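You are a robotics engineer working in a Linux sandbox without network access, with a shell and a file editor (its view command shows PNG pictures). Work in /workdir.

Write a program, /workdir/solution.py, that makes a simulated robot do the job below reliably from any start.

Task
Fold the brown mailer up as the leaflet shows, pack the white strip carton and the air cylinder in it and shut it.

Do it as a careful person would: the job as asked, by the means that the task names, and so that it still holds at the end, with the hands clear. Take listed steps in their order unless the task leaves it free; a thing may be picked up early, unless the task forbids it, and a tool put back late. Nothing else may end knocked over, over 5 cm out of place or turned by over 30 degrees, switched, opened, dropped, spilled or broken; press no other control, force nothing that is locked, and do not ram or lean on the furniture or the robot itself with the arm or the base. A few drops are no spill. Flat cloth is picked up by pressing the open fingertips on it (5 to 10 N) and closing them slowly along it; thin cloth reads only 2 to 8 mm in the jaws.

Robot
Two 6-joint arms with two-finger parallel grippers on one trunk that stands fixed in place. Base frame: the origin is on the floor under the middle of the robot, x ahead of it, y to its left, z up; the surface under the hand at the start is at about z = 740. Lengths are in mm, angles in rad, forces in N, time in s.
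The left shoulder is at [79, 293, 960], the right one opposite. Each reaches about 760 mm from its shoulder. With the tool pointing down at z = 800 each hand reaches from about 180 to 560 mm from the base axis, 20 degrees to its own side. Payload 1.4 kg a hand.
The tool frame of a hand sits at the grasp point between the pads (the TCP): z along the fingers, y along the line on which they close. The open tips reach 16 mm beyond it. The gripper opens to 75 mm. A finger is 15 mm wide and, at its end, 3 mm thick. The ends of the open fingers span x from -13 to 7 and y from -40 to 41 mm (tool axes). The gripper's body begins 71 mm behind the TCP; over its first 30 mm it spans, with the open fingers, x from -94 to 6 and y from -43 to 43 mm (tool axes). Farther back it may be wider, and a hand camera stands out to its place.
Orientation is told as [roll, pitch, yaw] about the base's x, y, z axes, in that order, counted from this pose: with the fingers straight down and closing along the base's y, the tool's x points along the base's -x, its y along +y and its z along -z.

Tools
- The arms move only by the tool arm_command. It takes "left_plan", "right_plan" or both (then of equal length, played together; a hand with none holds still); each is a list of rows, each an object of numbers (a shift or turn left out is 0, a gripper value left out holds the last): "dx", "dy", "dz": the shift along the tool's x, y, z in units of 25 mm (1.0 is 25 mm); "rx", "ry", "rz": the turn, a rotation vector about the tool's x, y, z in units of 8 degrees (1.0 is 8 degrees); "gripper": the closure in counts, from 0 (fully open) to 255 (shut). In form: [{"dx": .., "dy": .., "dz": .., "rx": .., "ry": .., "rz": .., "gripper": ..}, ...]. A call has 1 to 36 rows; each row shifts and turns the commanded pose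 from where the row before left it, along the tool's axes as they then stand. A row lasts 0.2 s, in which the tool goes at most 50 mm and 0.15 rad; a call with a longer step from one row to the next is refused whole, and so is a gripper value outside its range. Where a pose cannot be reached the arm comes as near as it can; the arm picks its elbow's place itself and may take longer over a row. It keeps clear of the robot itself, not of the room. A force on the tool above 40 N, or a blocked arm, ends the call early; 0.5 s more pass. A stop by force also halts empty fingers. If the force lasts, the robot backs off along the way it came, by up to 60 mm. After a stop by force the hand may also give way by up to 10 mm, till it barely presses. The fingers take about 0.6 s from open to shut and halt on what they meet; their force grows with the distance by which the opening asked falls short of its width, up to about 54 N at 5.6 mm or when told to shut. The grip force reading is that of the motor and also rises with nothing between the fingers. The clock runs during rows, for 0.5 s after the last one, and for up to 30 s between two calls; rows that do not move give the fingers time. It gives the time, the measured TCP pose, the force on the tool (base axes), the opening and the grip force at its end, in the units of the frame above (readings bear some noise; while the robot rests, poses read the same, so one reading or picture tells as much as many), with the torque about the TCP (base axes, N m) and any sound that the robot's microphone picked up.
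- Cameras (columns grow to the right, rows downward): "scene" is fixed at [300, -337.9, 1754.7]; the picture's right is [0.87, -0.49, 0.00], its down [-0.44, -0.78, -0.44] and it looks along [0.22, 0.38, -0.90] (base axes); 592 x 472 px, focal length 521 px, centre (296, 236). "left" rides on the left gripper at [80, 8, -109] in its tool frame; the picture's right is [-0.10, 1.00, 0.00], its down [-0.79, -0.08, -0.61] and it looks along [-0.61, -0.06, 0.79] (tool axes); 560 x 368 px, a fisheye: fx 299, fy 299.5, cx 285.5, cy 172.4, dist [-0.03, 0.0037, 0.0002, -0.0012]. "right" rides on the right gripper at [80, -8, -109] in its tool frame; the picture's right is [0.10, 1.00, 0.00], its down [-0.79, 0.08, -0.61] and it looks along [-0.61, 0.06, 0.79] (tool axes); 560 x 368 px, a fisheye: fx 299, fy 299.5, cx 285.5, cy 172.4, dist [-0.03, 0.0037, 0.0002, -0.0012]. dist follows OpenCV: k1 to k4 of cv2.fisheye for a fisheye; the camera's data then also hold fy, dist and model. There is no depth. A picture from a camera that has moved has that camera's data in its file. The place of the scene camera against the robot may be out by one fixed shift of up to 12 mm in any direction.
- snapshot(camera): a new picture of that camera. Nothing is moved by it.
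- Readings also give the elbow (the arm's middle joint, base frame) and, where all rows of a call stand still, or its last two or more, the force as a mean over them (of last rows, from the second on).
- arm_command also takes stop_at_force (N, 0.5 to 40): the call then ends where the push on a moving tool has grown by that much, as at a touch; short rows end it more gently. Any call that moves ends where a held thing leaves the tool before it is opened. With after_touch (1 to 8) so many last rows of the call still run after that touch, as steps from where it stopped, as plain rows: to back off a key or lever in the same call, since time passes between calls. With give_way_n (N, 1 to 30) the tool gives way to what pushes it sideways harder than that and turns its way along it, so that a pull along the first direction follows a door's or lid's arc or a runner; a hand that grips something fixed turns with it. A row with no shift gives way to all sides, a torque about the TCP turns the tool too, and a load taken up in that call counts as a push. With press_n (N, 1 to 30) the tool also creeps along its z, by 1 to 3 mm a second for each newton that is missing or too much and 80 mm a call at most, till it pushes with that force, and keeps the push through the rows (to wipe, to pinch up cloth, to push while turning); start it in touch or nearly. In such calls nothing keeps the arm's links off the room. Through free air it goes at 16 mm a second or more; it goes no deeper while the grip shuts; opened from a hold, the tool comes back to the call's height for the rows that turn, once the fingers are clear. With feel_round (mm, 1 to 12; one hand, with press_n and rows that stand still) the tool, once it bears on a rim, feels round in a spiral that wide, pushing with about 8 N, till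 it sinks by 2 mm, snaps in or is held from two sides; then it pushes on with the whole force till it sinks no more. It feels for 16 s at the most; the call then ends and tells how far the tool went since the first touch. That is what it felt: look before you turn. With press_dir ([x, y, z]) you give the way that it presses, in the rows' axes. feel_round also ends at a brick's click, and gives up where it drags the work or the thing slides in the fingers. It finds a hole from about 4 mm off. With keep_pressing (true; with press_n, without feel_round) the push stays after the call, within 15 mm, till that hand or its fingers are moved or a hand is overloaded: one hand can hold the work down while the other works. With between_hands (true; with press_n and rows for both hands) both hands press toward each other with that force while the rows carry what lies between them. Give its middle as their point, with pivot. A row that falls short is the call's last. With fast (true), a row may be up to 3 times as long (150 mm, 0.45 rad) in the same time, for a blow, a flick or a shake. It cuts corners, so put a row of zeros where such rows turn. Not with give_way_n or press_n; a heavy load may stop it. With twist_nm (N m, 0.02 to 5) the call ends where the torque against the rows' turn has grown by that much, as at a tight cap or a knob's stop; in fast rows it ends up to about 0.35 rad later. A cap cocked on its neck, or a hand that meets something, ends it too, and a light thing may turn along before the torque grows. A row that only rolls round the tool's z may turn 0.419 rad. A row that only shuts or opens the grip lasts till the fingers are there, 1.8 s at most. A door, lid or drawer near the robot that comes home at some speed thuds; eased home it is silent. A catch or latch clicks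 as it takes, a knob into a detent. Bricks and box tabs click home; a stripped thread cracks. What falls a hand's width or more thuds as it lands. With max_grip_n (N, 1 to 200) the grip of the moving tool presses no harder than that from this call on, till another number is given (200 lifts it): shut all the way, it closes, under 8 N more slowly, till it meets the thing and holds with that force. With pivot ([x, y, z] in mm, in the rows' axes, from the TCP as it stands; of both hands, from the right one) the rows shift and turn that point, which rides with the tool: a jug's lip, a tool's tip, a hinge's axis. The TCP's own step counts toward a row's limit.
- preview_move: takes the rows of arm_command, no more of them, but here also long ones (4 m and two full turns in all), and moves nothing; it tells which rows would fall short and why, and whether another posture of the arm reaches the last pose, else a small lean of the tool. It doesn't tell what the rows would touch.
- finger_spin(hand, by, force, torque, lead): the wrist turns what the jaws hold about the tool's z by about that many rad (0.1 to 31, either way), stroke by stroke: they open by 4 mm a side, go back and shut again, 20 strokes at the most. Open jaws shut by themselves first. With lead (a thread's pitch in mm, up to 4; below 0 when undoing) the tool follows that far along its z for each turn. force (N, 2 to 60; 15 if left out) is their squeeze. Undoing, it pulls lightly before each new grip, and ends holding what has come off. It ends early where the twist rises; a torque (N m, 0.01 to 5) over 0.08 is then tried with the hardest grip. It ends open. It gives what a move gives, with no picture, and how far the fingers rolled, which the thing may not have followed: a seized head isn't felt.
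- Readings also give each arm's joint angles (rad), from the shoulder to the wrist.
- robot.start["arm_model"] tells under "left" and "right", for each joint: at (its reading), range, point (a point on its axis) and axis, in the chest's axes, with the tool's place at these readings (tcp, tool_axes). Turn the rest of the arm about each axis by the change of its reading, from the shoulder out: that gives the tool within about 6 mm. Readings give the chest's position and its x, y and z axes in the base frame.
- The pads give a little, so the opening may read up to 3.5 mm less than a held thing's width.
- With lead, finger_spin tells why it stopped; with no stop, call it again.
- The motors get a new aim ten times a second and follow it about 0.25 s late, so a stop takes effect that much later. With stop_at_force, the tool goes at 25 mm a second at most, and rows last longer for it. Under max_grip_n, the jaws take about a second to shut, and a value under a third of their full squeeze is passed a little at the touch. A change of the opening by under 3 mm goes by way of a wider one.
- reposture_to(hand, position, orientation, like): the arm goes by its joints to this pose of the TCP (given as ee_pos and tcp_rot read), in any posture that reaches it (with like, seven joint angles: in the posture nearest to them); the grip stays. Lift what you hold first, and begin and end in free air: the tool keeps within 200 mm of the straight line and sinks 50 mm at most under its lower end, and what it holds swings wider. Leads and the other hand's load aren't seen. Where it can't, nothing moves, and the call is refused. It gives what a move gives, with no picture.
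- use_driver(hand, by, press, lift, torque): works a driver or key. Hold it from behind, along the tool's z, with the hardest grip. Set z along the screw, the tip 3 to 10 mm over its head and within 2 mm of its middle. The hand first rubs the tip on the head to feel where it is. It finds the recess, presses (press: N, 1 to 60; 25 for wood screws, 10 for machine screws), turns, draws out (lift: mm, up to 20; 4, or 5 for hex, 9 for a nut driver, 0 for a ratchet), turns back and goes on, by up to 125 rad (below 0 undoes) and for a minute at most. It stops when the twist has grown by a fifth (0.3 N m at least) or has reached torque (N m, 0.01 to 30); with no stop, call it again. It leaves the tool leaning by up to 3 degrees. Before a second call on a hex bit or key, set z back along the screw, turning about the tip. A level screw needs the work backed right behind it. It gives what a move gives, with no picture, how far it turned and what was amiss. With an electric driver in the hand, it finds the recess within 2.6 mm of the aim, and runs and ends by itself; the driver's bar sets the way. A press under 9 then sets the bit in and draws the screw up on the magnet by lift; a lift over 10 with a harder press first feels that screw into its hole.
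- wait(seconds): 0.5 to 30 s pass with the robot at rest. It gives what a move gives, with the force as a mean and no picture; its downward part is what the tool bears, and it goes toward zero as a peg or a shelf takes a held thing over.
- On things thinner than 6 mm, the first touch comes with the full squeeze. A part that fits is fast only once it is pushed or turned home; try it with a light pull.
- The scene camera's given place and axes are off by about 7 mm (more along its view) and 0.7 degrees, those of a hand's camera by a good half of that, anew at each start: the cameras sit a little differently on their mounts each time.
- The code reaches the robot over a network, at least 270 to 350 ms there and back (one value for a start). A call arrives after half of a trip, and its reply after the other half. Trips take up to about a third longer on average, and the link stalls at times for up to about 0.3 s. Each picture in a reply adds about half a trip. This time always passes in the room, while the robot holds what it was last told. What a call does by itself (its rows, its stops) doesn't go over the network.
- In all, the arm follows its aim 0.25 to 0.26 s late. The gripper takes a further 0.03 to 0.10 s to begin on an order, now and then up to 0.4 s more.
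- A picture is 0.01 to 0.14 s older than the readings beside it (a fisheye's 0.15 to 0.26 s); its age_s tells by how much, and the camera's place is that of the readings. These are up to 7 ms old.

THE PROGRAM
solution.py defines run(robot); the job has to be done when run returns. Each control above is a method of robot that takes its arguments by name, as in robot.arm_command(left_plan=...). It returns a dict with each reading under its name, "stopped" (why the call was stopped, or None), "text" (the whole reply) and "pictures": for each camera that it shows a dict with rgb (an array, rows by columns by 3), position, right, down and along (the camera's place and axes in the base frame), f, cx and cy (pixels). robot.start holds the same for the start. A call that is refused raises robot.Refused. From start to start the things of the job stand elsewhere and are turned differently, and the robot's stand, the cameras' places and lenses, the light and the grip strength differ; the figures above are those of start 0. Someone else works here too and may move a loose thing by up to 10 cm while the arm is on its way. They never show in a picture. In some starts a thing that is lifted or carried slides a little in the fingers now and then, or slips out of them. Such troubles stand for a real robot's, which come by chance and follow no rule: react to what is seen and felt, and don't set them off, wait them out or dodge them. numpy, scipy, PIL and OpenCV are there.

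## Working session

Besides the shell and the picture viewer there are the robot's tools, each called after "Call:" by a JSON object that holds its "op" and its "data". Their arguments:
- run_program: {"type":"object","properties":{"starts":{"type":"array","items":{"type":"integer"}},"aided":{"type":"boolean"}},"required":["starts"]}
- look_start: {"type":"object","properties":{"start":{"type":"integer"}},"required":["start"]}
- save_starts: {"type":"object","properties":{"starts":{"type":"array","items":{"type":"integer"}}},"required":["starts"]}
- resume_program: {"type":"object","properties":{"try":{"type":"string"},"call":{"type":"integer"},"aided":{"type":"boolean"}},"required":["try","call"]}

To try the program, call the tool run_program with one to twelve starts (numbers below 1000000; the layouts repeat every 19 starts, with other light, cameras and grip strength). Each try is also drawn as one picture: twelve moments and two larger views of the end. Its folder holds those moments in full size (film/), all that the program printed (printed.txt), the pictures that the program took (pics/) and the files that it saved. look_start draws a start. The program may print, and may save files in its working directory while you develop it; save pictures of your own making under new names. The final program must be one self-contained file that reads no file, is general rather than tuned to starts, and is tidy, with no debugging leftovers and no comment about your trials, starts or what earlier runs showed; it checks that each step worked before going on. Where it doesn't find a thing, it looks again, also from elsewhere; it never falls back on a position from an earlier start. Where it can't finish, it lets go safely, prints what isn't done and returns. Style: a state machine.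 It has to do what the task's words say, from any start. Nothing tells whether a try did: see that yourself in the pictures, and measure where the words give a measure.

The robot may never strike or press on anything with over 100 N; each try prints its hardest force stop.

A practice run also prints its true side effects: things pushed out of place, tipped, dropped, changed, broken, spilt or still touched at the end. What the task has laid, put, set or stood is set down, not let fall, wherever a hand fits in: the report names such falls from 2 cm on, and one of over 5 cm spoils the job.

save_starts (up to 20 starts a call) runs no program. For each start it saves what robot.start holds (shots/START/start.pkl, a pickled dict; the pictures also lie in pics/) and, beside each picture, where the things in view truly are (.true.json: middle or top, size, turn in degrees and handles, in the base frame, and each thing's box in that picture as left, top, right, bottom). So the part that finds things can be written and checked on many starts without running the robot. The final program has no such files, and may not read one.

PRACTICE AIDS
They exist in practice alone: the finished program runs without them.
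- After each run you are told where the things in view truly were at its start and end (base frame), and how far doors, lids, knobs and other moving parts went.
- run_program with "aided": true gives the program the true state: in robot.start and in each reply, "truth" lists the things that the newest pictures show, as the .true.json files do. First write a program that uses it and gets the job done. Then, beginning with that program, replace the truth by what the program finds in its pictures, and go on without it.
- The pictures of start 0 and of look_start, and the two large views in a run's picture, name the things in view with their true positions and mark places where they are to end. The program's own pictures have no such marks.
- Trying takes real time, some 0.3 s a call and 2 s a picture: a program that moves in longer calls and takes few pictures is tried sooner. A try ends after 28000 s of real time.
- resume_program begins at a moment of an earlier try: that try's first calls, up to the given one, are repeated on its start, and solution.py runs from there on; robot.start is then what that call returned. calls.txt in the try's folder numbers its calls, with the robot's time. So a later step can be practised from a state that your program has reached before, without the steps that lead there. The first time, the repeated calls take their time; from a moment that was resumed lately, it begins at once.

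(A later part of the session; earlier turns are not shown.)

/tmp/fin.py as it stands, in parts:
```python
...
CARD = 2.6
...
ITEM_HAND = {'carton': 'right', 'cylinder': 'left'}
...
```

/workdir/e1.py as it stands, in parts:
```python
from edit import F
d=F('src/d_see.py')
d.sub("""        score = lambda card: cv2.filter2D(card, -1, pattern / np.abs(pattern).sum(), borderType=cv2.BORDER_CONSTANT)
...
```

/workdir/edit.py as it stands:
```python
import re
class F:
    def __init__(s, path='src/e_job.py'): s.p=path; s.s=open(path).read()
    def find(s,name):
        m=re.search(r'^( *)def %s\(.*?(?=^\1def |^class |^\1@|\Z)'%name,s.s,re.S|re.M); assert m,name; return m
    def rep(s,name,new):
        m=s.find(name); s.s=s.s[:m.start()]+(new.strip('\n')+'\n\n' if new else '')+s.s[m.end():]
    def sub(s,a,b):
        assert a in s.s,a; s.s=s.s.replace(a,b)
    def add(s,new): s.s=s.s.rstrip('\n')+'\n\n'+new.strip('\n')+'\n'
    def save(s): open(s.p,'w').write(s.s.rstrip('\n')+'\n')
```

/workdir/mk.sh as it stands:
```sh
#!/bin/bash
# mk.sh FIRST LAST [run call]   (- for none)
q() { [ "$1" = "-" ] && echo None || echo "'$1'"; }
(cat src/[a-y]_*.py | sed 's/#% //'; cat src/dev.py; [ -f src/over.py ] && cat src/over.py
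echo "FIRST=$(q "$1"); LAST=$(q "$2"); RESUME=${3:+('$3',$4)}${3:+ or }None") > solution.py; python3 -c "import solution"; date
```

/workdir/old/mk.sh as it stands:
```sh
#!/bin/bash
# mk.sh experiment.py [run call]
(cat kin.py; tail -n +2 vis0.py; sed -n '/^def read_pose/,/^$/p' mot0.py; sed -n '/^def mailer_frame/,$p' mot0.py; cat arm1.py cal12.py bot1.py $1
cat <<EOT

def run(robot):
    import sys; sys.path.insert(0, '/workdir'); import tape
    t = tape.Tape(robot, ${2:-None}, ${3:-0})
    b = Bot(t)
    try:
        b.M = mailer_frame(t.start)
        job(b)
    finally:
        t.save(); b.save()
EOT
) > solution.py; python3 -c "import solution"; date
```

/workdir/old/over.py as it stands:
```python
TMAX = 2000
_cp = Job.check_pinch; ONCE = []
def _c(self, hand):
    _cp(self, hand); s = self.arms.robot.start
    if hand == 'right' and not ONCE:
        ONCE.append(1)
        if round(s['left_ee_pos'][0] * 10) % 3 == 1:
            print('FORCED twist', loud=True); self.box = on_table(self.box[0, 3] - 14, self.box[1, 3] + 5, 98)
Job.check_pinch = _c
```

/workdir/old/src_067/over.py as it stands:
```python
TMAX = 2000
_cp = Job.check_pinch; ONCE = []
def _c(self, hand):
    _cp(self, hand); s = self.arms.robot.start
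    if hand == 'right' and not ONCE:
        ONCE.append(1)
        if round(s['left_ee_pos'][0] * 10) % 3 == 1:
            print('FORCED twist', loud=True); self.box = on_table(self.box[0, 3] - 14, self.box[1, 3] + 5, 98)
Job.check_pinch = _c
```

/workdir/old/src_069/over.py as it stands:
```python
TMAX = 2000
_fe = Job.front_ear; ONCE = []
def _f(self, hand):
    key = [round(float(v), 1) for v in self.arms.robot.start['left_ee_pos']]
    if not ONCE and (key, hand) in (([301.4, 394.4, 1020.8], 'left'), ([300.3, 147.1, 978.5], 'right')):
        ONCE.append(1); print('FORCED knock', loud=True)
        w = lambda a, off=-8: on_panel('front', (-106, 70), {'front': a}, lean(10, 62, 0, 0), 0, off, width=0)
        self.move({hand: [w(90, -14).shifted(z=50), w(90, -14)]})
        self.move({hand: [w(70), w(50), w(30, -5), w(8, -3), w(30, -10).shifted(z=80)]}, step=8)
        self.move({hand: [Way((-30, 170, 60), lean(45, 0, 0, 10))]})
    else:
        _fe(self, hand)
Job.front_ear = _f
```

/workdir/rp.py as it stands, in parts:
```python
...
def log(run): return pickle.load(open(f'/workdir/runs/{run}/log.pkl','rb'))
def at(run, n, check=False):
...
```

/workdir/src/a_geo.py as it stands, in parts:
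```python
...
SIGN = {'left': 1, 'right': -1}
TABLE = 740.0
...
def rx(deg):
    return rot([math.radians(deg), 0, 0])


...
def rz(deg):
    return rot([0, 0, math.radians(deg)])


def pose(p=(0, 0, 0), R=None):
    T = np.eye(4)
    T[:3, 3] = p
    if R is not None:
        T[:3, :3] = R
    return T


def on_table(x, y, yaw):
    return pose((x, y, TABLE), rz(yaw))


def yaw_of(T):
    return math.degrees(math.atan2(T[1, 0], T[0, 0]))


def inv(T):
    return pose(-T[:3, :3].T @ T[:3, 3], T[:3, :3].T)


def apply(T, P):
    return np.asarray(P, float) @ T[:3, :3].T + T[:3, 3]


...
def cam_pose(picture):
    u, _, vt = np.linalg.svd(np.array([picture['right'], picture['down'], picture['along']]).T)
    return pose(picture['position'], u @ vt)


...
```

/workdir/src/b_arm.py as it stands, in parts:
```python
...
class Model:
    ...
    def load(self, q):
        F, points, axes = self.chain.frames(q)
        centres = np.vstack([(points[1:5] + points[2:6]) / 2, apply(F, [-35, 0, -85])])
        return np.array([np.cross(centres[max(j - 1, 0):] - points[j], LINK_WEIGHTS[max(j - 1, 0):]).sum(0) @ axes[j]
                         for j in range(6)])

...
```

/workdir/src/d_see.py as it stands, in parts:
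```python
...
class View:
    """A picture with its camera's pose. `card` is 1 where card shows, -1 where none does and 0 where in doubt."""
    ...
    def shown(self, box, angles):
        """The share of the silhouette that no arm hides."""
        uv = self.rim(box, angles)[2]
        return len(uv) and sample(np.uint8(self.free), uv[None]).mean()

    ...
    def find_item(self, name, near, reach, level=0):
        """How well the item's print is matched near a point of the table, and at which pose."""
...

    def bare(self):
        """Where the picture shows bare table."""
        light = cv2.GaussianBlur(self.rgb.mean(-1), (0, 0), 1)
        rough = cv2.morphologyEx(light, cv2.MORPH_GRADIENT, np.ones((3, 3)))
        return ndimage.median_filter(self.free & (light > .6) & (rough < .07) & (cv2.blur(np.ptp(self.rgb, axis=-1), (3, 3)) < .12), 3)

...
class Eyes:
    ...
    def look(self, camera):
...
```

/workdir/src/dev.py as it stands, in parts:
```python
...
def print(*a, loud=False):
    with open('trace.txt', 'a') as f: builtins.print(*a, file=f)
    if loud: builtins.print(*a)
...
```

```bash
cd /workdir && awk '/def wing\(/{f=1} f{print}' src/e_job.py | cut -c1-220; cat src/dev.py | cut -c1-200 | sed -n 1,96p
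```

```text
    def wing(self, hand):
        """Leads a wing round with the tip of one jaw and squeezes it against the lid, which the other jaw backs."""
        def lead(angle, push=0, off=2, width=None):
            way = on_panel('left wing', (172, 131), {**self.angles, 'left wing': angle}, lean(60, 88), push, off)
            width = width or on_panel('lid', (172, 0), self.angles, DOWN).P[0] - way.P[0]
            return way.but(at=(3, width / 2, 16), width=width)
        if self.angles.get(f'{hand} wing', 0) > 62:
            return 'wing right' if hand == 'left' else 'tuck'
        self.ready()
        self.expect({f'{hand} wing': 83, 'back': 86, 'front': 83})
        self.hold(OTHER[hand], -18, CARD + ITEMS['cylinder'][2])
        first = lead(0, 0, 22, width=30)
        self.move({hand: [first.shifted(-50, 75, 10), first.shifted(0, 55, 5), first]})
        #@ **{hand + ' wing': 70}
        self.move({hand: [lead(0, 0, 5, width=30), lead(30, 2.5, 5, width=45), lead(70, 2, 3, 56)]}, step=8)
        #@ **{hand + ' wing': 135}
        self.firmly(hand, [lead(90, 1.5, width=52), lead(105, 1.5), lead(120, 1), lead(135)], step=5)
        self.move({hand: [lead(153)]}, step=5)
        self.arms.wait(7)
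        #@ **{hand + ' wing': 80}
        self.move({hand: [lead(120, width=48), lead(95, width=56), lead(80, 0, 8, width=60), lead(80, 0, 50, width=60)]}, step=12)
        self.review()
        return f'wing {hand}'

    @property
    def lid(self):
        """How far the lid has turned from flat, together with the back wall."""
        return self.angles['back'] + self.angles.get('lid', 0)

    def lid_pose(self, lid, flap=None):
        """The lid's pose when it has turned that far, or the flap's at that angle to it."""
        return panel_poses({**self.angles, 'lid': lid - self.angles['back'], 'flap': flap or 0})['lid' if flap is None else 'flap']

    def flap_grip(self, lid, flap, push=0, out=0, width=0):
        """The left hand's jaws on the left end of the tuck flap, or `out` from it, pushing along the lid."""
        way = Way((277, 73 + out, CARD / 2), ry(90) @ lean(78, 90), width=width).moved(self.lid_pose(lid, flap))
        return way.but(push=-push * self.lid_pose(lid)[:3, 0])

    def wedge_grip(self, lid, width, along=0, down=0, tilt=None):
        """The right hand's far jaw on the lid, and its near jaw ahead of the flap's crease."""
        T = self.lid_pose(lid)
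        R = ry(WEDGE_TILT - lid if tilt is None else -tilt) @ lean(40, -90)
        return Way(apply(T, (237 - WEDGE, 0, 0)) + (SKID, 0, 0), R, (6, width / 2, 16), -along * T[:3, 0] - (0, 0, down), width)

    def bend_flap(self, lid):
        """Takes the tuck flap by its end and bends it past square, while the lid comes to that angle."""
        start, flap = self.lid, self.angles.get('flap', 0)
        self.move({'left': [BY_FLAP, self.flap_grip(start, flap, 0, 50, 50), self.flap_grip(start, flap, 0, 0, 50)]}, step=25, rest=1)
        self.move({'left': [self.flap_grip(start, flap)]}, rest=1)
        if self.arms.width('left') < 1.2:
            self.angles['flap'] = (flap + 30) % 80
            self.expect()
            raise Trouble('the flap was missed')
        #@ flap=104, lid=lid - self.angles['back']
        self.move({'left': [self.flap_grip(start, flap, 4)] + [self.flap_grip(lid, a, 4.5) for a in (16, 35, 55, 75, 92, BEND) if a > flap + 10]},
                  step=7, turn=.08, retries=6)
        self.check_pinch('left')

    def see_flap(self, lid, flap):
        """Fits lid and flap to a picture of the right hand's camera. They stand at these angles or have slumped."""
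        view = self.eyes.look('right')
        guesses = [{**self.angles, 'lid': lid + slump - self.angles['back'], 'flap': flap - 1.5 * slump} for slump in (0, 6, 12)]
        return max((self.fit(view, angles, {'lid': 8, 'flap': 12}, 8, 3) for angles in guesses), key=lambda fit: fit.overlap)

    def finish_bend(self, lid):
        """Bends the held flap on while it is seen to fall short. Gives the angle that the hand is led to by then."""
        bend = BEND
        for _ in range(2):
            fit = self.see_flap(lid + 9, 102)
            if fit.share < FIT - .12 or fit.angles['flap'] > 99.5:
                break
            bend += min(.6 * (104 - fit.angles['flap']), 8)
            self.move({'left': [self.flap_grip(lid, bend, 4)]}, turn=.08, rest=1, retries=6)
        return bend

    def flap_in_jaws(self, lid):
        """The flap's angle, from how deep the right hand's camera sees its crease between the jaws."""
        fit = self.see_flap(lid, 112)
        tips = [(6, side * self.arms.width('right') / 2, 16) for side in (1, -1)]
        near, far = apply(inv(fit.box @ panel_poses(fit.angles)['lid']) @ self.arms.tool('right'), tips)
        #% print('   flap', round(180 - math.degrees(math.atan2(near[2] - far[2], 237 - near[0]))), 'depth %.0f' % (237 - near[0]))
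        return 180 - math.degrees(math.atan2(near[2] - far[2], 237 - near[0]))

    def take_wedge(self, lid):
        """Takes lid and flap like a wedge with the right hand, and the left hand away. Gives the jaws' opening.

        The jaws bend the flap on till it can't slide out, but no farther: it has to spring back against the front wall.
        """
        wedge = lambda width: self.wedge_grip(lid + 9, width, 4, 1)
        width, squeeze, more = 42, 7, (0, 0, 0)
        wide = Way(apply(wedge(width).T, (6, 0, 16)), wedge(width).R, (6, 0, 16), width=70)
        self.move({'right': [wide.but(P=(-20, 170, 240), R=lean(35, -45, 10)), wide.shifted(z=50), wide]}, step=25, rest=1)
        bend = self.finish_bend(lid)
        self.move({'right': [wedge(width)]}, rest=3, retries=6)
        self.move({'left': [self.flap_grip(lid, bend - 2, width=8)]}, rest=2, retries=6)
        self.move({'left': [self.flap_grip(lid, bend - 2, 0, 50, 8), BY_FLAP]}, step=20, retries=6)
        while width > 25:
            if self.arms.width('right') > width + 1.8 and squeeze < 13:
                squeeze += 2
            else:
                width = min(width, self.arms.width('right')) - 3.5
            #@ flap=120
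            more, _ = self.firmly('right', [wedge(width)], (0, 0, 1), more, rest=2, retries=6, max_grip_n=squeeze)
            self.arms.wait(.8)
            if self.flap_in_jaws(lid + 9) > WEDGE_FLAP:
                return width
        raise Trouble('lid and flap are not between the jaws')

    def lower_wedge(self, width):
        """Carries the wedge down till the flap is behind the front wall. Gives how far the hand is led ahead."""
        ahead = 0
        for lid, along in ((117, 3.4), (125, 2.8), (133, 2.3), (141, 1.8), (148, 1.5), (154, 1.3), (158, 1.2), (160, 1.2)):
            tangent = self.lid_pose(lid)[:3, 2]
            #@ lid=lid - self.angles['back']
            self.move({'right': [self.wedge_grip(lid, width, along, 1.5).shifted(*ahead * tangent).but(width=None)]}, step=6, rest=1, retries=6)
            short = self.arms.lag('right') @ self.frame[:3, :3] @ tangent - ahead
            ahead = np.clip(ahead + .7 * short, -8, 25)
        if short > 15:
            raise Trouble('the wings do not go in')
        return ahead

    def tuck(self):
        """Bends the flap, carries it down behind the front wall, frees it there and presses the lid home."""
        if self.lid > 140:
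            return 'shut'
        self.ready()
        turn = lambda lid: lid - self.angles['back']
        start = min(self.lid + 8, 102)
        bent = {'lid': 13, 'flap': 58}
        self.expect(bent)
        self.bend_flap(start)
        self.angles.update(bent)
        width = self.take_wedge(start)
        self.expect({'lid': turn(181), 'flap': 84, 'left wing': 89, 'right wing': 89}, {'lid': turn(160), 'flap': 22})
        ahead = min(self.lower_wedge(width), 15)
        #@ flap=92, lid=turn(164)
        self.move({'right': [self.wedge_grip(lid, wide, 0, 2.5, tilt).shifted(z=-ahead) for lid, wide, tilt in ((162, width + 7, 35), (164, width + 15, 20))]},
                  step=5, retries=6, max_grip_n=200)
        #@ flap=84, lid=turn(181)
        self.move({'right': [self.wedge_grip(lid, 64, 0, down, tilt) for lid, down, tilt in ((169, 3, 6), (176, 5, 0))]}, step=5, retries=6)
        self.press_lid(64, 10)
        return 'tuck'

    def press_lid(self, width, seconds):
        """Holds the lid down for a while with the right hand's far jaw."""
        self.move({'right': [self.wedge_grip(182, width, 0, 9, 0)]}, step=5, retries=6)
        self.arms.wait(seconds)
        self.move({'right': [self.wedge_grip(181, width, tilt=0).shifted(z=z) for z in (0, 30)]}, step=4)
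        self.arms.wait(5)
        self.review()

    def lid_is_down(self):
        """Looks along the mailer's top with the left hand's camera, whose own pose is fitted along."""
        self.move({'left': [SIDE_VIEW]}, rest=2)
        view = self.eyes.look('left')
        self.move({'left': [BESIDE]})
        def state(u):
            back, lid, flap, front = (89, 176, 84, 84) + u[6:] * (3, 8, 5, 2)
            box = self.box @ twist(u[:6] * (5, 5, 4, .02, .02, .035))
            return box, {**self.angles, 'back': back, 'lid': lid - back, 'flap': flap, 'front': front}
        u, _, share = settle([view], state, 10)
        angles = state(u)[1]
        #% print('   lid %.2f %.1f' % (share, angles['back'] + angles['lid']))
        return share > FIT - .12 and angles['back'] + angles['lid'] > 177.5

    def shut(self):
        """Presses the lid again if it has come up."""
        if self.lid_is_down():
            return 'done'
        if self.visits['shut'] > 4:
            raise Trouble('the lid is not seen to stay down')
        self.move({'right': [self.wedge_grip(181, 0, tilt=0).shifted(z=z) for z in (70, 25)]})
        self.press_lid(0, 20)
        return 'shut'

# ---- development harness
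import pickle, glob, sys, traceback, builtins, time
def print(*a, loud=False):
    with open('trace.txt', 'a') as f: builtins.print(*a, file=f)
    if loud: builtins.print(*a)
SHORT = {'front wall':'front','back wall':'back','left outer wall':'left outer','left wall top':'left top','left inner wall':'left inner','right outer wall':'right outer','right wall top':'right top',
ABBR = {'front':'F','back':'B','left front ear':'LFe','right front ear':'RFe','left back ear':'LBe','right back ear':'RBe','left outer':'Lo','left top':'Lt','left inner':'Li','right outer':'Ro','right
def true_state(r):
    """(pose or None, angles, tilt)"""
    A = {}; M = None; tilt = None; src = []; dst = []
    for t in r.get('truth', []):
        n = t['name'][13:]; n = SHORT.get(n, n)
        if 'now' in t and t['name'].startswith('brown'):
            A[n] = t['now']
            p = {'front': (-59, 0), 'back': (59, 0), 'left outer': (0, 103.4), 'right outer': (0, -103.4)}.get(n)
            if p: src.append(p); dst.append(t['pivot'][:2])
        if t['name'] == 'brown mailer':
            M = pose((t['centre'][0], t['centre'][1], 740), rz(t['yaw'] + 90)); tilt = (t['tilt'], t['centre'][2] - 741); src.append((0, 0)); dst.append(t['centre'][:2])
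    if M is not None and len(src) >= 4:
        s, d = np.array(src, float) @ [1, 1j], np.array(dst, float) @ [1, 1j]
        w = ((d - d.mean()) * np.conj(s - s.mean())).sum(); w /= abs(w); c = d.mean() - w * s.mean()
        M = on_table(c.real, c.imag, np.degrees(np.angle(w)))
    return M, A, tilt
def state_text(M, A, tilt=None):
    o = [] if M is None else ['M(%.0f,%.0f,%.1f%s)' % (M[0, 3], M[1, 3], yaw_of(M), ' t%g z%g' % tilt if tilt and any(tilt) else '')]
    return ' '.join(o + ['%s=%.0f' % (ABBR.get(n, n), a) for n, a in sorted(A.items()) if abs(a) >= .5])
class Spy:
    def __init__(s, robot, n=0):
        s.robot, s.start, s.n, s.log, s.job, s.last = robot, robot.start, n, [('start', robot.start, None)], None, ''
        s.Refused = robot.Refused
    G = None
    def truth(s): return s.log[-1][1]
    def gauge(s, job):
        M = true_state(s.start)[0]
        for l in s.log:
            if l[0].startswith('snap') and 'scene' in l[1]['pictures']: M = true_state(l[1])[0]; break
        if M is None: return
        s.G = job.box @ inv(M); print('gauge', (job.box - M)[:2, 3].round(1), 'yaw %.1f' % yaw_of(s.G))
        for h in HANDS: print(h, ((job.arms.model[h].error - ERROR_MEAN) / ERROR_SIGMA).round(1).tolist())
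    def compare(s, box, angles, share, overlap):
        M, A, _ = true_state(s.truth()); o = ['   see %.2f %d' % (share, overlap), state_text(box, {})]
        if M is not None and s.G is not None:
            D = inv(s.G @ M) @ box; o.append('err(%.1f,%.1f,%.1f)' % (*D[:2, 3], yaw_of(D)))
        print(*o, *['%s=%.0f/%s' % (ABBR.get(n, n), a, '%.0f' % A[n] if n in A else '?') for n, a in angles.items()])
    def compare_item(s, name, value, place):
        o = ['   item', name, '%.2f' % value, '(%.0f,%.0f,%.0f)' % (*place[:2, 3], yaw_of(place))]
        for t in s.truth().get('truth', []):
            if t['name'] == {'carton': 'white strip carton', 'cylinder': 'air cylinder'}[name] and s.G is not None:
                D = inv(s.G @ on_table(*t['centre'][:2], t['yaw'])) @ place; o.append('err(%.1f,%.1f,%.1f)' % (*D[:2, 3], wrap(yaw_of(D), 180)))
        print(*o)
    def __getattr__(s, name):
        def call(**k):
            s.n += 1
            r = getattr(s.robot, name)(**k); j = s.job
            f = sys._getframe(1)
            while f.f_back and f.f_code.co_name in ('go', 'move', 'travel', 'look', 'wait', 'firmly', 'recover', 'press', 'fit', '<dictcomp>', '<listcomp>', '<lambda>'): f = f.f_back
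            tag = '%s:%d' % (f.f_code.co_name[:9], f.f_lineno - f.f_code.co_firstlineno)
            s.log.append((('snap ' if name == 'snapshot' else 'go ') + '%d %s' % (s.n, tag), {**j.arms.reading, **{a: v for a, v in r.items() if a != 'text'}}, dict(G=s.G, scene=j.eyes.scene, box=j.bo
            v = lambda x, d=0: '(' + ','.join('%.*f' % (d, a) for a in x) + ')'
            o = []
            for h in HANDS:
                if h + '_plan' in k:
                    w = j.arms.way[h]; T = j.arms.model[h].tool(np.array(r[h + '_joint angles'])[JOINTS]); B = inv(j.box)
                    o.append(h[0] + v(apply(B, w.P)) + 'd' + v(apply(B @ T, w.at) - apply(B, w.P)) + 'F' + v(B[:3, :3] @ r[h + '_force']) + 'w%.0f' % r[h + '_width'] + ('g%.0f' % r[h + '_grasp_force']
            if name == 'reposture_to': o.append(k['hand'] + v(np.array(r[k['hand'] + '_ee_pos']) - k['position'], 1) + ' t=%.1f' % r['time_s'])
            if name == 'snapshot': o.append('#%d %s' % (sum(l[0].startswith('snap') for l in s.log) - 1, k['camera']))
            st = true_state(r); st = (state_text(st[0], {}, st[2]), state_text(None, st[1])); parts = [st[0]] * bool(st[0]) + st[1].split()
            new = [p for p in parts if p not in s.last]; s.last = parts if parts else s.last
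            extra = ['%s: %s' % (a, str(b)[:110]) for a, b in r.items() if ('out of reach' in a or 'sound' in a or 'hear' in a or a != 'text' and isinstance(b, str) and 'click' in b or a == 'stopped')
            extra += [l[:120] for l in r.get('text', '').split('\n') if re.search('click|sound|heard|thud', l)]
            print(s.n, tag, *o, *new, *extra)
            return r
        return call
class Stop(Exception): pass
def run(robot):
    global print
    spy = Spy(robot); job = Job(spy); spy.job = job; step = job.step; quiet = print
    def marked(state):
        a = job.arms
        print('==', spy.n, state, 't=%.0f' % a.reading['time_s'], time.strftime('%H:%M:%S')); spy.state = state
        if state == LAST or a.reading['time_s'] > TMAX: raise Stop
        try: return step(state)
        except (Trouble, robot.Refused, ValueError, IndexError, StopIteration, cv2.error):
            e = sys.exc_info(); print('TROUBLE', spy.n, state, str(e[1])[:100], [(f.name, f.lineno) for f in traceback.extract_tb(e[2])][2:5], loud=True)
            raise
    job.step = marked
    try:
        try: job.work()
        except Stop: pass
        print('END', spy.state, 't=%.0f' % job.arms.reading['time_s'], spy.last, loud=True)
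    except Exception:
        e = sys.exc_info(); print('ERROR', repr(e[1]), [(f.name, f.lineno) for f in traceback.extract_tb(e[2])], loud=True)
    finally:
        pickle.dump(spy.log, open('log.pkl', 'wb'))
TMAX = 1600
```

```bash
cd /workdir && ./mk.sh - - >/dev/null && cat > q3.py <<'E'
from rp import *
import glob,re
rows=[]
for f in sorted(glob.glob('runs/06[789]*/log.pkl')):
    run=f.split('/')[1]
    T=open(f'runs/{run}/trace.txt').read().split('\n'); cur=None; res={}
    for l in T:
        m=re.match(r'(\d+) \S+ #\d+ (\w+)',l)
        if m: cur=(int(m[1]),m[2])
        m=re.match(r'   see ([\d.]+) (\d+) .*err\(([-\d.]+),([-\d.]+),([-\d.]+)\)',l)
        if m and cur and cur[1]=='scene': 
            v=[float(x) for x in m.groups()]
            if cur[0] not in res or v[1]>res[cur[0]][1]: res[cur[0]]=v
    out=[]
    for n,v in res.items():
        if v[0]<.7: continue
        j=at(run,n); view=j.eyes.look('scene'); L=log(run); nx=L[min(n+1,len(L)-1)][2]
        s=view.shown(nx['box'],nx['angles']); rows.append((s,v[1],v[0],np.hypot(v[2],v[3]),abs(v[4]))); out.append((s,v[1],rows[-1][3]))
    if out: o=np.array(out); print(run,'shown min %.2f med %.2f overlap min %d err max %.1f med %.1f'%(o[:,0].min(),np.median(o[:,0]),o[:,1].min(),o[:,2].max(),np.median(o[:,2])))
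r=np.array(rows)
for lo,hi in ((0,.55),(.55,.65),(.65,.75),(.75,.85),(.85,.95),(.95,1.1)):
    k=(r[:,0]>=lo)&(r[:,0]<hi)
    if k.any(): print(lo,hi,k.sum(),'err med %.1f p90 %.1f max %.1f yaw max %.1f'%(np.median(r[k,3]),np.percentile(r[k,3],90),r[k,3].max(),r[k,4].max()))
E
time python3 q3.py 2>&1 | tail -45
```

```text
067_start163 shown min 0.43 med 0.86 overlap min 3344 err max 1.8 med 0.8
067_start179 shown min 0.56 med 0.89 overlap min 6115 err max 3.9 med 0.9
067_start183 shown min 0.55 med 1.00 overlap min 4556 err max 3.4 med 1.0
067_start184 shown min 0.65 med 0.98 overlap min 5097 err max 1.6 med 0.9
067_start187 shown min 0.56 med 0.96 overlap min 5269 err max 2.1 med 0.9
067_start188 shown min 0.47 med 0.87 overlap min 6478 err max 2.3 med 1.5
067_start189 shown min 0.64 med 0.80 overlap min 5332 err max 2.0 med 0.9
067_start190 shown min 0.72 med 0.91 overlap min 4233 err max 5.1 med 1.6
067_start191 shown min 0.62 med 0.87 overlap min 3595 err max 3.0 med 0.9
067_start192 shown min 0.71 med 1.00 overlap min 8099 err max 3.6 med 1.5
067_start193 shown min 0.46 med 1.00 overlap min 6395 err max 2.9 med 1.0
067_start197 shown min 0.62 med 0.97 overlap min 3431 err max 2.2 med 1.2
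068_start183 shown min 0.55 med 0.94 overlap min 6046 err max 1.4 med 0.9
068_start184 shown min 0.66 med 0.97 overlap min 5014 err max 1.8 med 0.8
068_start198 shown min 0.47 med 0.98 overlap min 6033 err max 2.3 med 0.8
068_start199 shown min 0.71 med 1.00 overlap min 2212 err max 2.6 med 1.2
068_start200 shown min 0.77 med 0.96 overlap min 4077 err max 1.5 med 0.7
068_start202 shown min 0.46 med 1.00 overlap min 4492 err max 2.9 med 1.1
068_start203 shown min 0.52 med 0.93 overlap min 5457 err max 3.9 med 1.1
068_start204 shown min 0.59 med 0.77 overlap min 3874 err max 2.5 med 1.2
068_start209 shown min 0.65 med 0.88 overlap min 9267 err max 3.1 med 2.0
068_start211 shown min 0.47 med 0.99 overlap min 7874 err max 2.9 med 1.9
068_start213 shown min 0.52 med 0.97 overlap min 6082 err max 3.4 med 2.2
068_start221 shown min 0.46 med 1.00 overlap min 5984 err max 2.2 med 1.0
069_start198 shown min 0.48 med 0.99 overlap min 6125 err max 1.5 med 0.7
069_start199 shown min 0.71 med 0.96 overlap min 2182 err max 3.4 med 0.8
069_start200 shown min 0.45 med 0.80 overlap min 7822 err max 2.0 med 1.3
069_start202 shown min 0.45 med 0.97 overlap min 4803 err max 1.8 med 0.8
069_start203 shown min 0.53 med 0.81 overlap min 12113 err max 1.4 med 0.8
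069_start209 shown min 0.67 med 0.96 overlap min 3006 err max 3.0 med 1.7
069_start225 shown min 0.61 med 0.94 overlap min 3836 err max 1.4 med 0.6
069_start229 shown min 0.56 med 0.87 overlap min 4238 err max 2.5 med 0.9
069_start233 shown min 0.71 med 0.85 overlap min 5463 err max 4.2 med 1.6
069_start234 shown min 0.39 med 0.48 overlap min 874 err max 7.6 med 2.7
069_start239 shown min 0.58 med 0.64 overlap min 3421 err max 3.1 med 1.0
0 0.55 29 err med 0.9 p90 2.6 max 7.6 yaw max 1.1
0.55 0.65 31 err med 0.8 p90 1.5 max 2.6 yaw max 0.7
0.65 0.75 53 err med 1.1 p90 2.3 max 3.1 yaw max 0.8
0.75 0.85 192 err med 0.9 p90 1.8 max 2.6 yaw max 1.0
0.85 0.95 126 err med 1.0 p90 2.2 max 3.9 yaw max 1.1
0.95 1.1 312 err med 1.2 p90 2.9 max 5.1 yaw max 1.3
real	0m30.915s
user	0m29.459s
sys	0m1.284s
```

```bash
cd /workdir && grep -n "def about" -A4 src/a_geo.py; grep -n "def on_table" -A3 src/a_geo.py; grep -n "def yaw_of" -A3 src/a_geo.py; grep -n "def lean" -A8 src/a_geo.py;  grep -n "def footprint" -A6 src/*.py; grep -n "def cheapest" -A3 src/*.py; grep -n "^ITEMS" src/*.py; cat src/head.txt | tail -14; cat > e2.py <<'E'
from edit import F
d=F('src/d_see.py')
d.sub('''    def bare(self):''','''    def find_leaning(self, name, box):
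        """The same for an item that leans on the side wall over which it is carried, from inside or from outside."""
        side, found = SIGN[ITEM_HAND[name]], []
        for slant in (27, 38, 50, -27, -38, -50):
            inward = side * np.sign(slant)
            slope = box @ pose((side * 101 - inward * 4, 0, 66), rx(side * slant) @ rz(0))
            slope = box @ pose((0, side * 101 - inward * 4, 66), rx(side * slant)) @ pose((0, -inward * 45, -TABLE))
            view = copy.copy(self)
            view.T = inv(slope) @ self.T
            value, place = view.find_item(name, (0, 0), 55)
            found.append((value, slope @ place))
        return max(found, key=lambda match: match[0])

    def bare(self):''')
d.sub("            slope = box @ pose((side * 101 - inward * 4, 0, 66), rx(side * slant) @ rz(0))\n","")
d.save()
E
python3 e2.py; grep -n "^import" src/*; 
```

```text
105:def about(point, axis, deg):
106-    p = np.asarray(point, float)
107-    R = rot(math.radians(deg) * unit(axis))
108-    return pose(p - R @ p, R)
109-
85:def on_table(x, y, yaw):
86-    return pose((x, y, TABLE), rz(yaw))
87-
88-
89:def yaw_of(T):
90-    return math.degrees(math.atan2(T[1, 0], T[0, 0]))
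91-
92-
124:def lean(deg, heading=0, tilt=0, back=0):
125-    """The same, with the hand then leant back toward -x and out toward +y."""
126-    return rx(-deg) @ ry(-back) @ aim(heading, tilt)
127-
128-
129-def lens(picture, P):
130-    """Pixels of points given in the camera's own axes."""
131-    x, y, z = P[..., 0], P[..., 1], P[..., 2]
132-    if picture.get('model') == 'fisheye':
src/e_job.py:75:def footprint(name, margin=0):
src/e_job.py-76-    return [(x, y, 0) for x, y in band(-ITEMS[name][0] / 2 - margin, ITEMS[name][0] / 2 + margin, ITEMS[name][1] / 2 + margin)]
src/e_job.py-77-
src/e_job.py-78-
src/e_job.py-79-def course(start, goal, share, count):
src/e_job.py-80-    """Poses of the flat blank along a share of its way to the goal, which bends round the robot's column."""
src/e_job.py-81-    stops = [blend(start, goal, s) for s in np.linspace(0, share, count)]
src/e_job.py:65:def cheapest(option):
src/e_job.py-66-    return option[0]
src/e_job.py-67-
src/e_job.py-68-
src/c_box.py:7:ITEMS = {'carton': (150, 45, 20), 'cylinder': (113, 32, 19)}
"""Folds a roll-end mailer from its flat blank, packs a carton and an air cylinder in it and shuts it.

The job is a state machine (see STATES and Job.work). A state does one step, looks at the mailer and is entered again;
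it passes on to the next state only once what is seen, felt or heard shows that its step has worked.

The arms are soft and their readings are off, so they and the cameras are first calibrated on views of the flat blank.
Card springs back, so each crease is bent past its goal and held there for a while. Lengths are in mm, forces in N, and
angles in degrees unless they belong to joints or rotation vectors.
"""
src/a_geo.py:1:import collections
src/a_geo.py:2:import contextlib
src/a_geo.py:3:import functools
src/a_geo.py:4:import itertools
src/a_geo.py:5:import math
src/a_geo.py:6:import re
src/a_geo.py:8:import cv2
src/a_geo.py:9:import numpy as np
src/dev.py:3:import pickle, glob, sys, traceback, builtins, time
```

```bash
cd /workdir && sed -i 's/^import contextlib/import contextlib\nimport copy/' src/a_geo.py && python3 - <<'E'
from edit import F
d=F('src/d_see.py'); m=d.find('find_leaning'); d.s=d.s.replace(m[0],m[0].replace('inward','uphill')); d.save()
E
./mk.sh - - >/dev/null; cat > q4.py <<'E'
from rp import *
import glob,re,json,time
d='runs/070_start249/pics/'
box=on_table(410,0,-1)
for f in ('361_scene','363_scene','372_right','374_right','376_right','378_right','380_right'):
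    p=json.load(open(d+f+'.json')); p['rgb']=cv2.imread(d+f+'.png')[...,::-1]
    v=View(p,cam_pose(p),[]); t=time.time()
    a,A=v.find_item('carton',(420,0),200,CARD); b,B=v.find_leaning('carton',box)
    print(f,'flat %.2f'%a,A[:3,3],'lean %.2f'%b,apply(B,(0,0,10)),'yaw %.0f'%yaw_of(B),'slant %.0f'%np.degrees(np.arccos(B[2,2])),'%.1fs'%(time.time()-t))
for f in sorted(glob.glob('runs/069*/log.pkl')):
    run=f.split('/')[1]; T=open(f'runs/{run}/trace.txt').read().split('\n')
    for i,l in enumerate(T):
        m=re.match(r'(\d+) look_at:\d+ #\d+ (\w+)',l)
        if m and ' pack:' in T[i-1]:
            j=at(run,int(m[1])); v=j.eyes.look(m[2]); name='carton' if m[2]=='right' else 'cylinder'
            a,A=v.find_item(name,j.box[:3,3],70,CARD); b,B=v.find_leaning(name,j.box)
            print(run,m[1],name,'flat %.2f lean %.2f'%(a,b),apply(inv(j.box)@B,(0,0,10)))
E
python3 q4.py 2>&1 | tail -45
```

```text
361_scene flat 0.55 [460.3 -11.2 740. ] lean 0.84 [430.5  -9.8 772.6] yaw -99 slant 27 0.7s
363_scene flat 0.55 [460.3 -11.2 740. ] lean 0.84 [430.5  -9.8 772.6] yaw -99 slant 27 0.7s
372_right flat 0.49 [463.1 -14.1 740. ] lean 0.75 [428.7 -10.5 773. ] yaw -97 slant 27 0.7s
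374_right flat 0.50 [485.4  -1.8 740. ] lean 0.48 [444.7   6.6 764.1] yaw -105 slant 27 0.7s
376_right flat 0.00 [961.6  35.7 740. ] lean 0.00 [748.  -42.3 786.3] yaw 138 slant 27 0.7s
378_right flat 0.08 [218.1 -90.4 740. ] lean 0.00 [748.  -42.3 786.3] yaw 138 slant 27 0.7s
380_right flat 0.50 [482.7  -3.2 740. ] lean 0.74 [445.   -1.4 768.2] yaw -99 slant 27 0.7s
069_start198 384 carton flat 0.75 lean 0.18 [-76.5 -59.1  57.9]
069_start198 403 carton flat 0.76 lean 0.21 [-64.4 -31.6  43.9]
069_start198 428 cylinder flat 0.86 lean 0.52 [ 6.6 48.6 52.6]
069_start199 302 carton flat 0.77 lean 0.54 [-23.2 -36.3   9.2]
069_start199 313 carton flat 0.74 lean 0.55 [  3.3 -34.5   7.1]
069_start199 330 cylinder flat 0.88 lean 0.54 [ 5.7 44.8 50.6]
069_start202 326 carton flat 0.76 lean 0.54 [-23.4 -33.5  29.1]
069_start202 337 carton flat 0.54 lean 0.55 [  2.4 -35.5   8.3]
069_start202 360 cylinder flat 0.87 lean 0.52 [ 5.6 50.4 53.5]
069_start209 303 carton flat 0.74 lean 0.56 [ -0.3 -41.2  15.1]
069_start209 314 carton flat 0.73 lean 0.54 [ -1.5 -44.1  18.5]
069_start209 331 cylinder flat 0.86 lean 0.52 [ 9.7 43.6 50. ]
069_start225 320 carton flat 0.74 lean 0.52 [ 3.5 18.6 18.3]
069_start225 331 carton flat 0.75 lean 0.00 [-44.7 -96.4  85.4]
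069_start225 348 cylinder flat 0.87 lean 0.52 [ 4.7 51.6 54.1]
069_start229 334 carton flat 0.76 lean 0.62 [  6.9 -33.6   6. ]
069_start229 345 carton flat 0.72 lean 0.56 [  1.1 -37.9  11.1]
069_start229 362 cylinder flat 0.87 lean 0.51 [ 3.4 48.  52.2]
069_start233 345 carton flat 0.77 lean 0.25 [-79.8 -50.   53.3]
069_start233 356 carton flat 0.76 lean 0.24 [-65.2 -35.9  46.1]
069_start233 373 cylinder flat 0.88 lean 0.51 [ 5.8 52.8 54.7]
069_start234 439 carton flat 0.73 lean 0.41 [23.1 14.3 20.5]
069_start234 461 carton flat 0.75 lean 0.00 [31.1 -2.8 29.2]
069_start234 489 cylinder flat 0.88 lean 0.52 [ 7.5 44.6 50.5]
069_start239 319 carton flat 0.76 lean 0.21 [-73.8 -69.7  63.3]
069_start239 330 carton flat 0.77 lean 0.18 [-64.3 -44.6  50.5]
069_start239 347 cylinder flat 0.87 lean 0.50 [ 6.6 49.  52.8]
```

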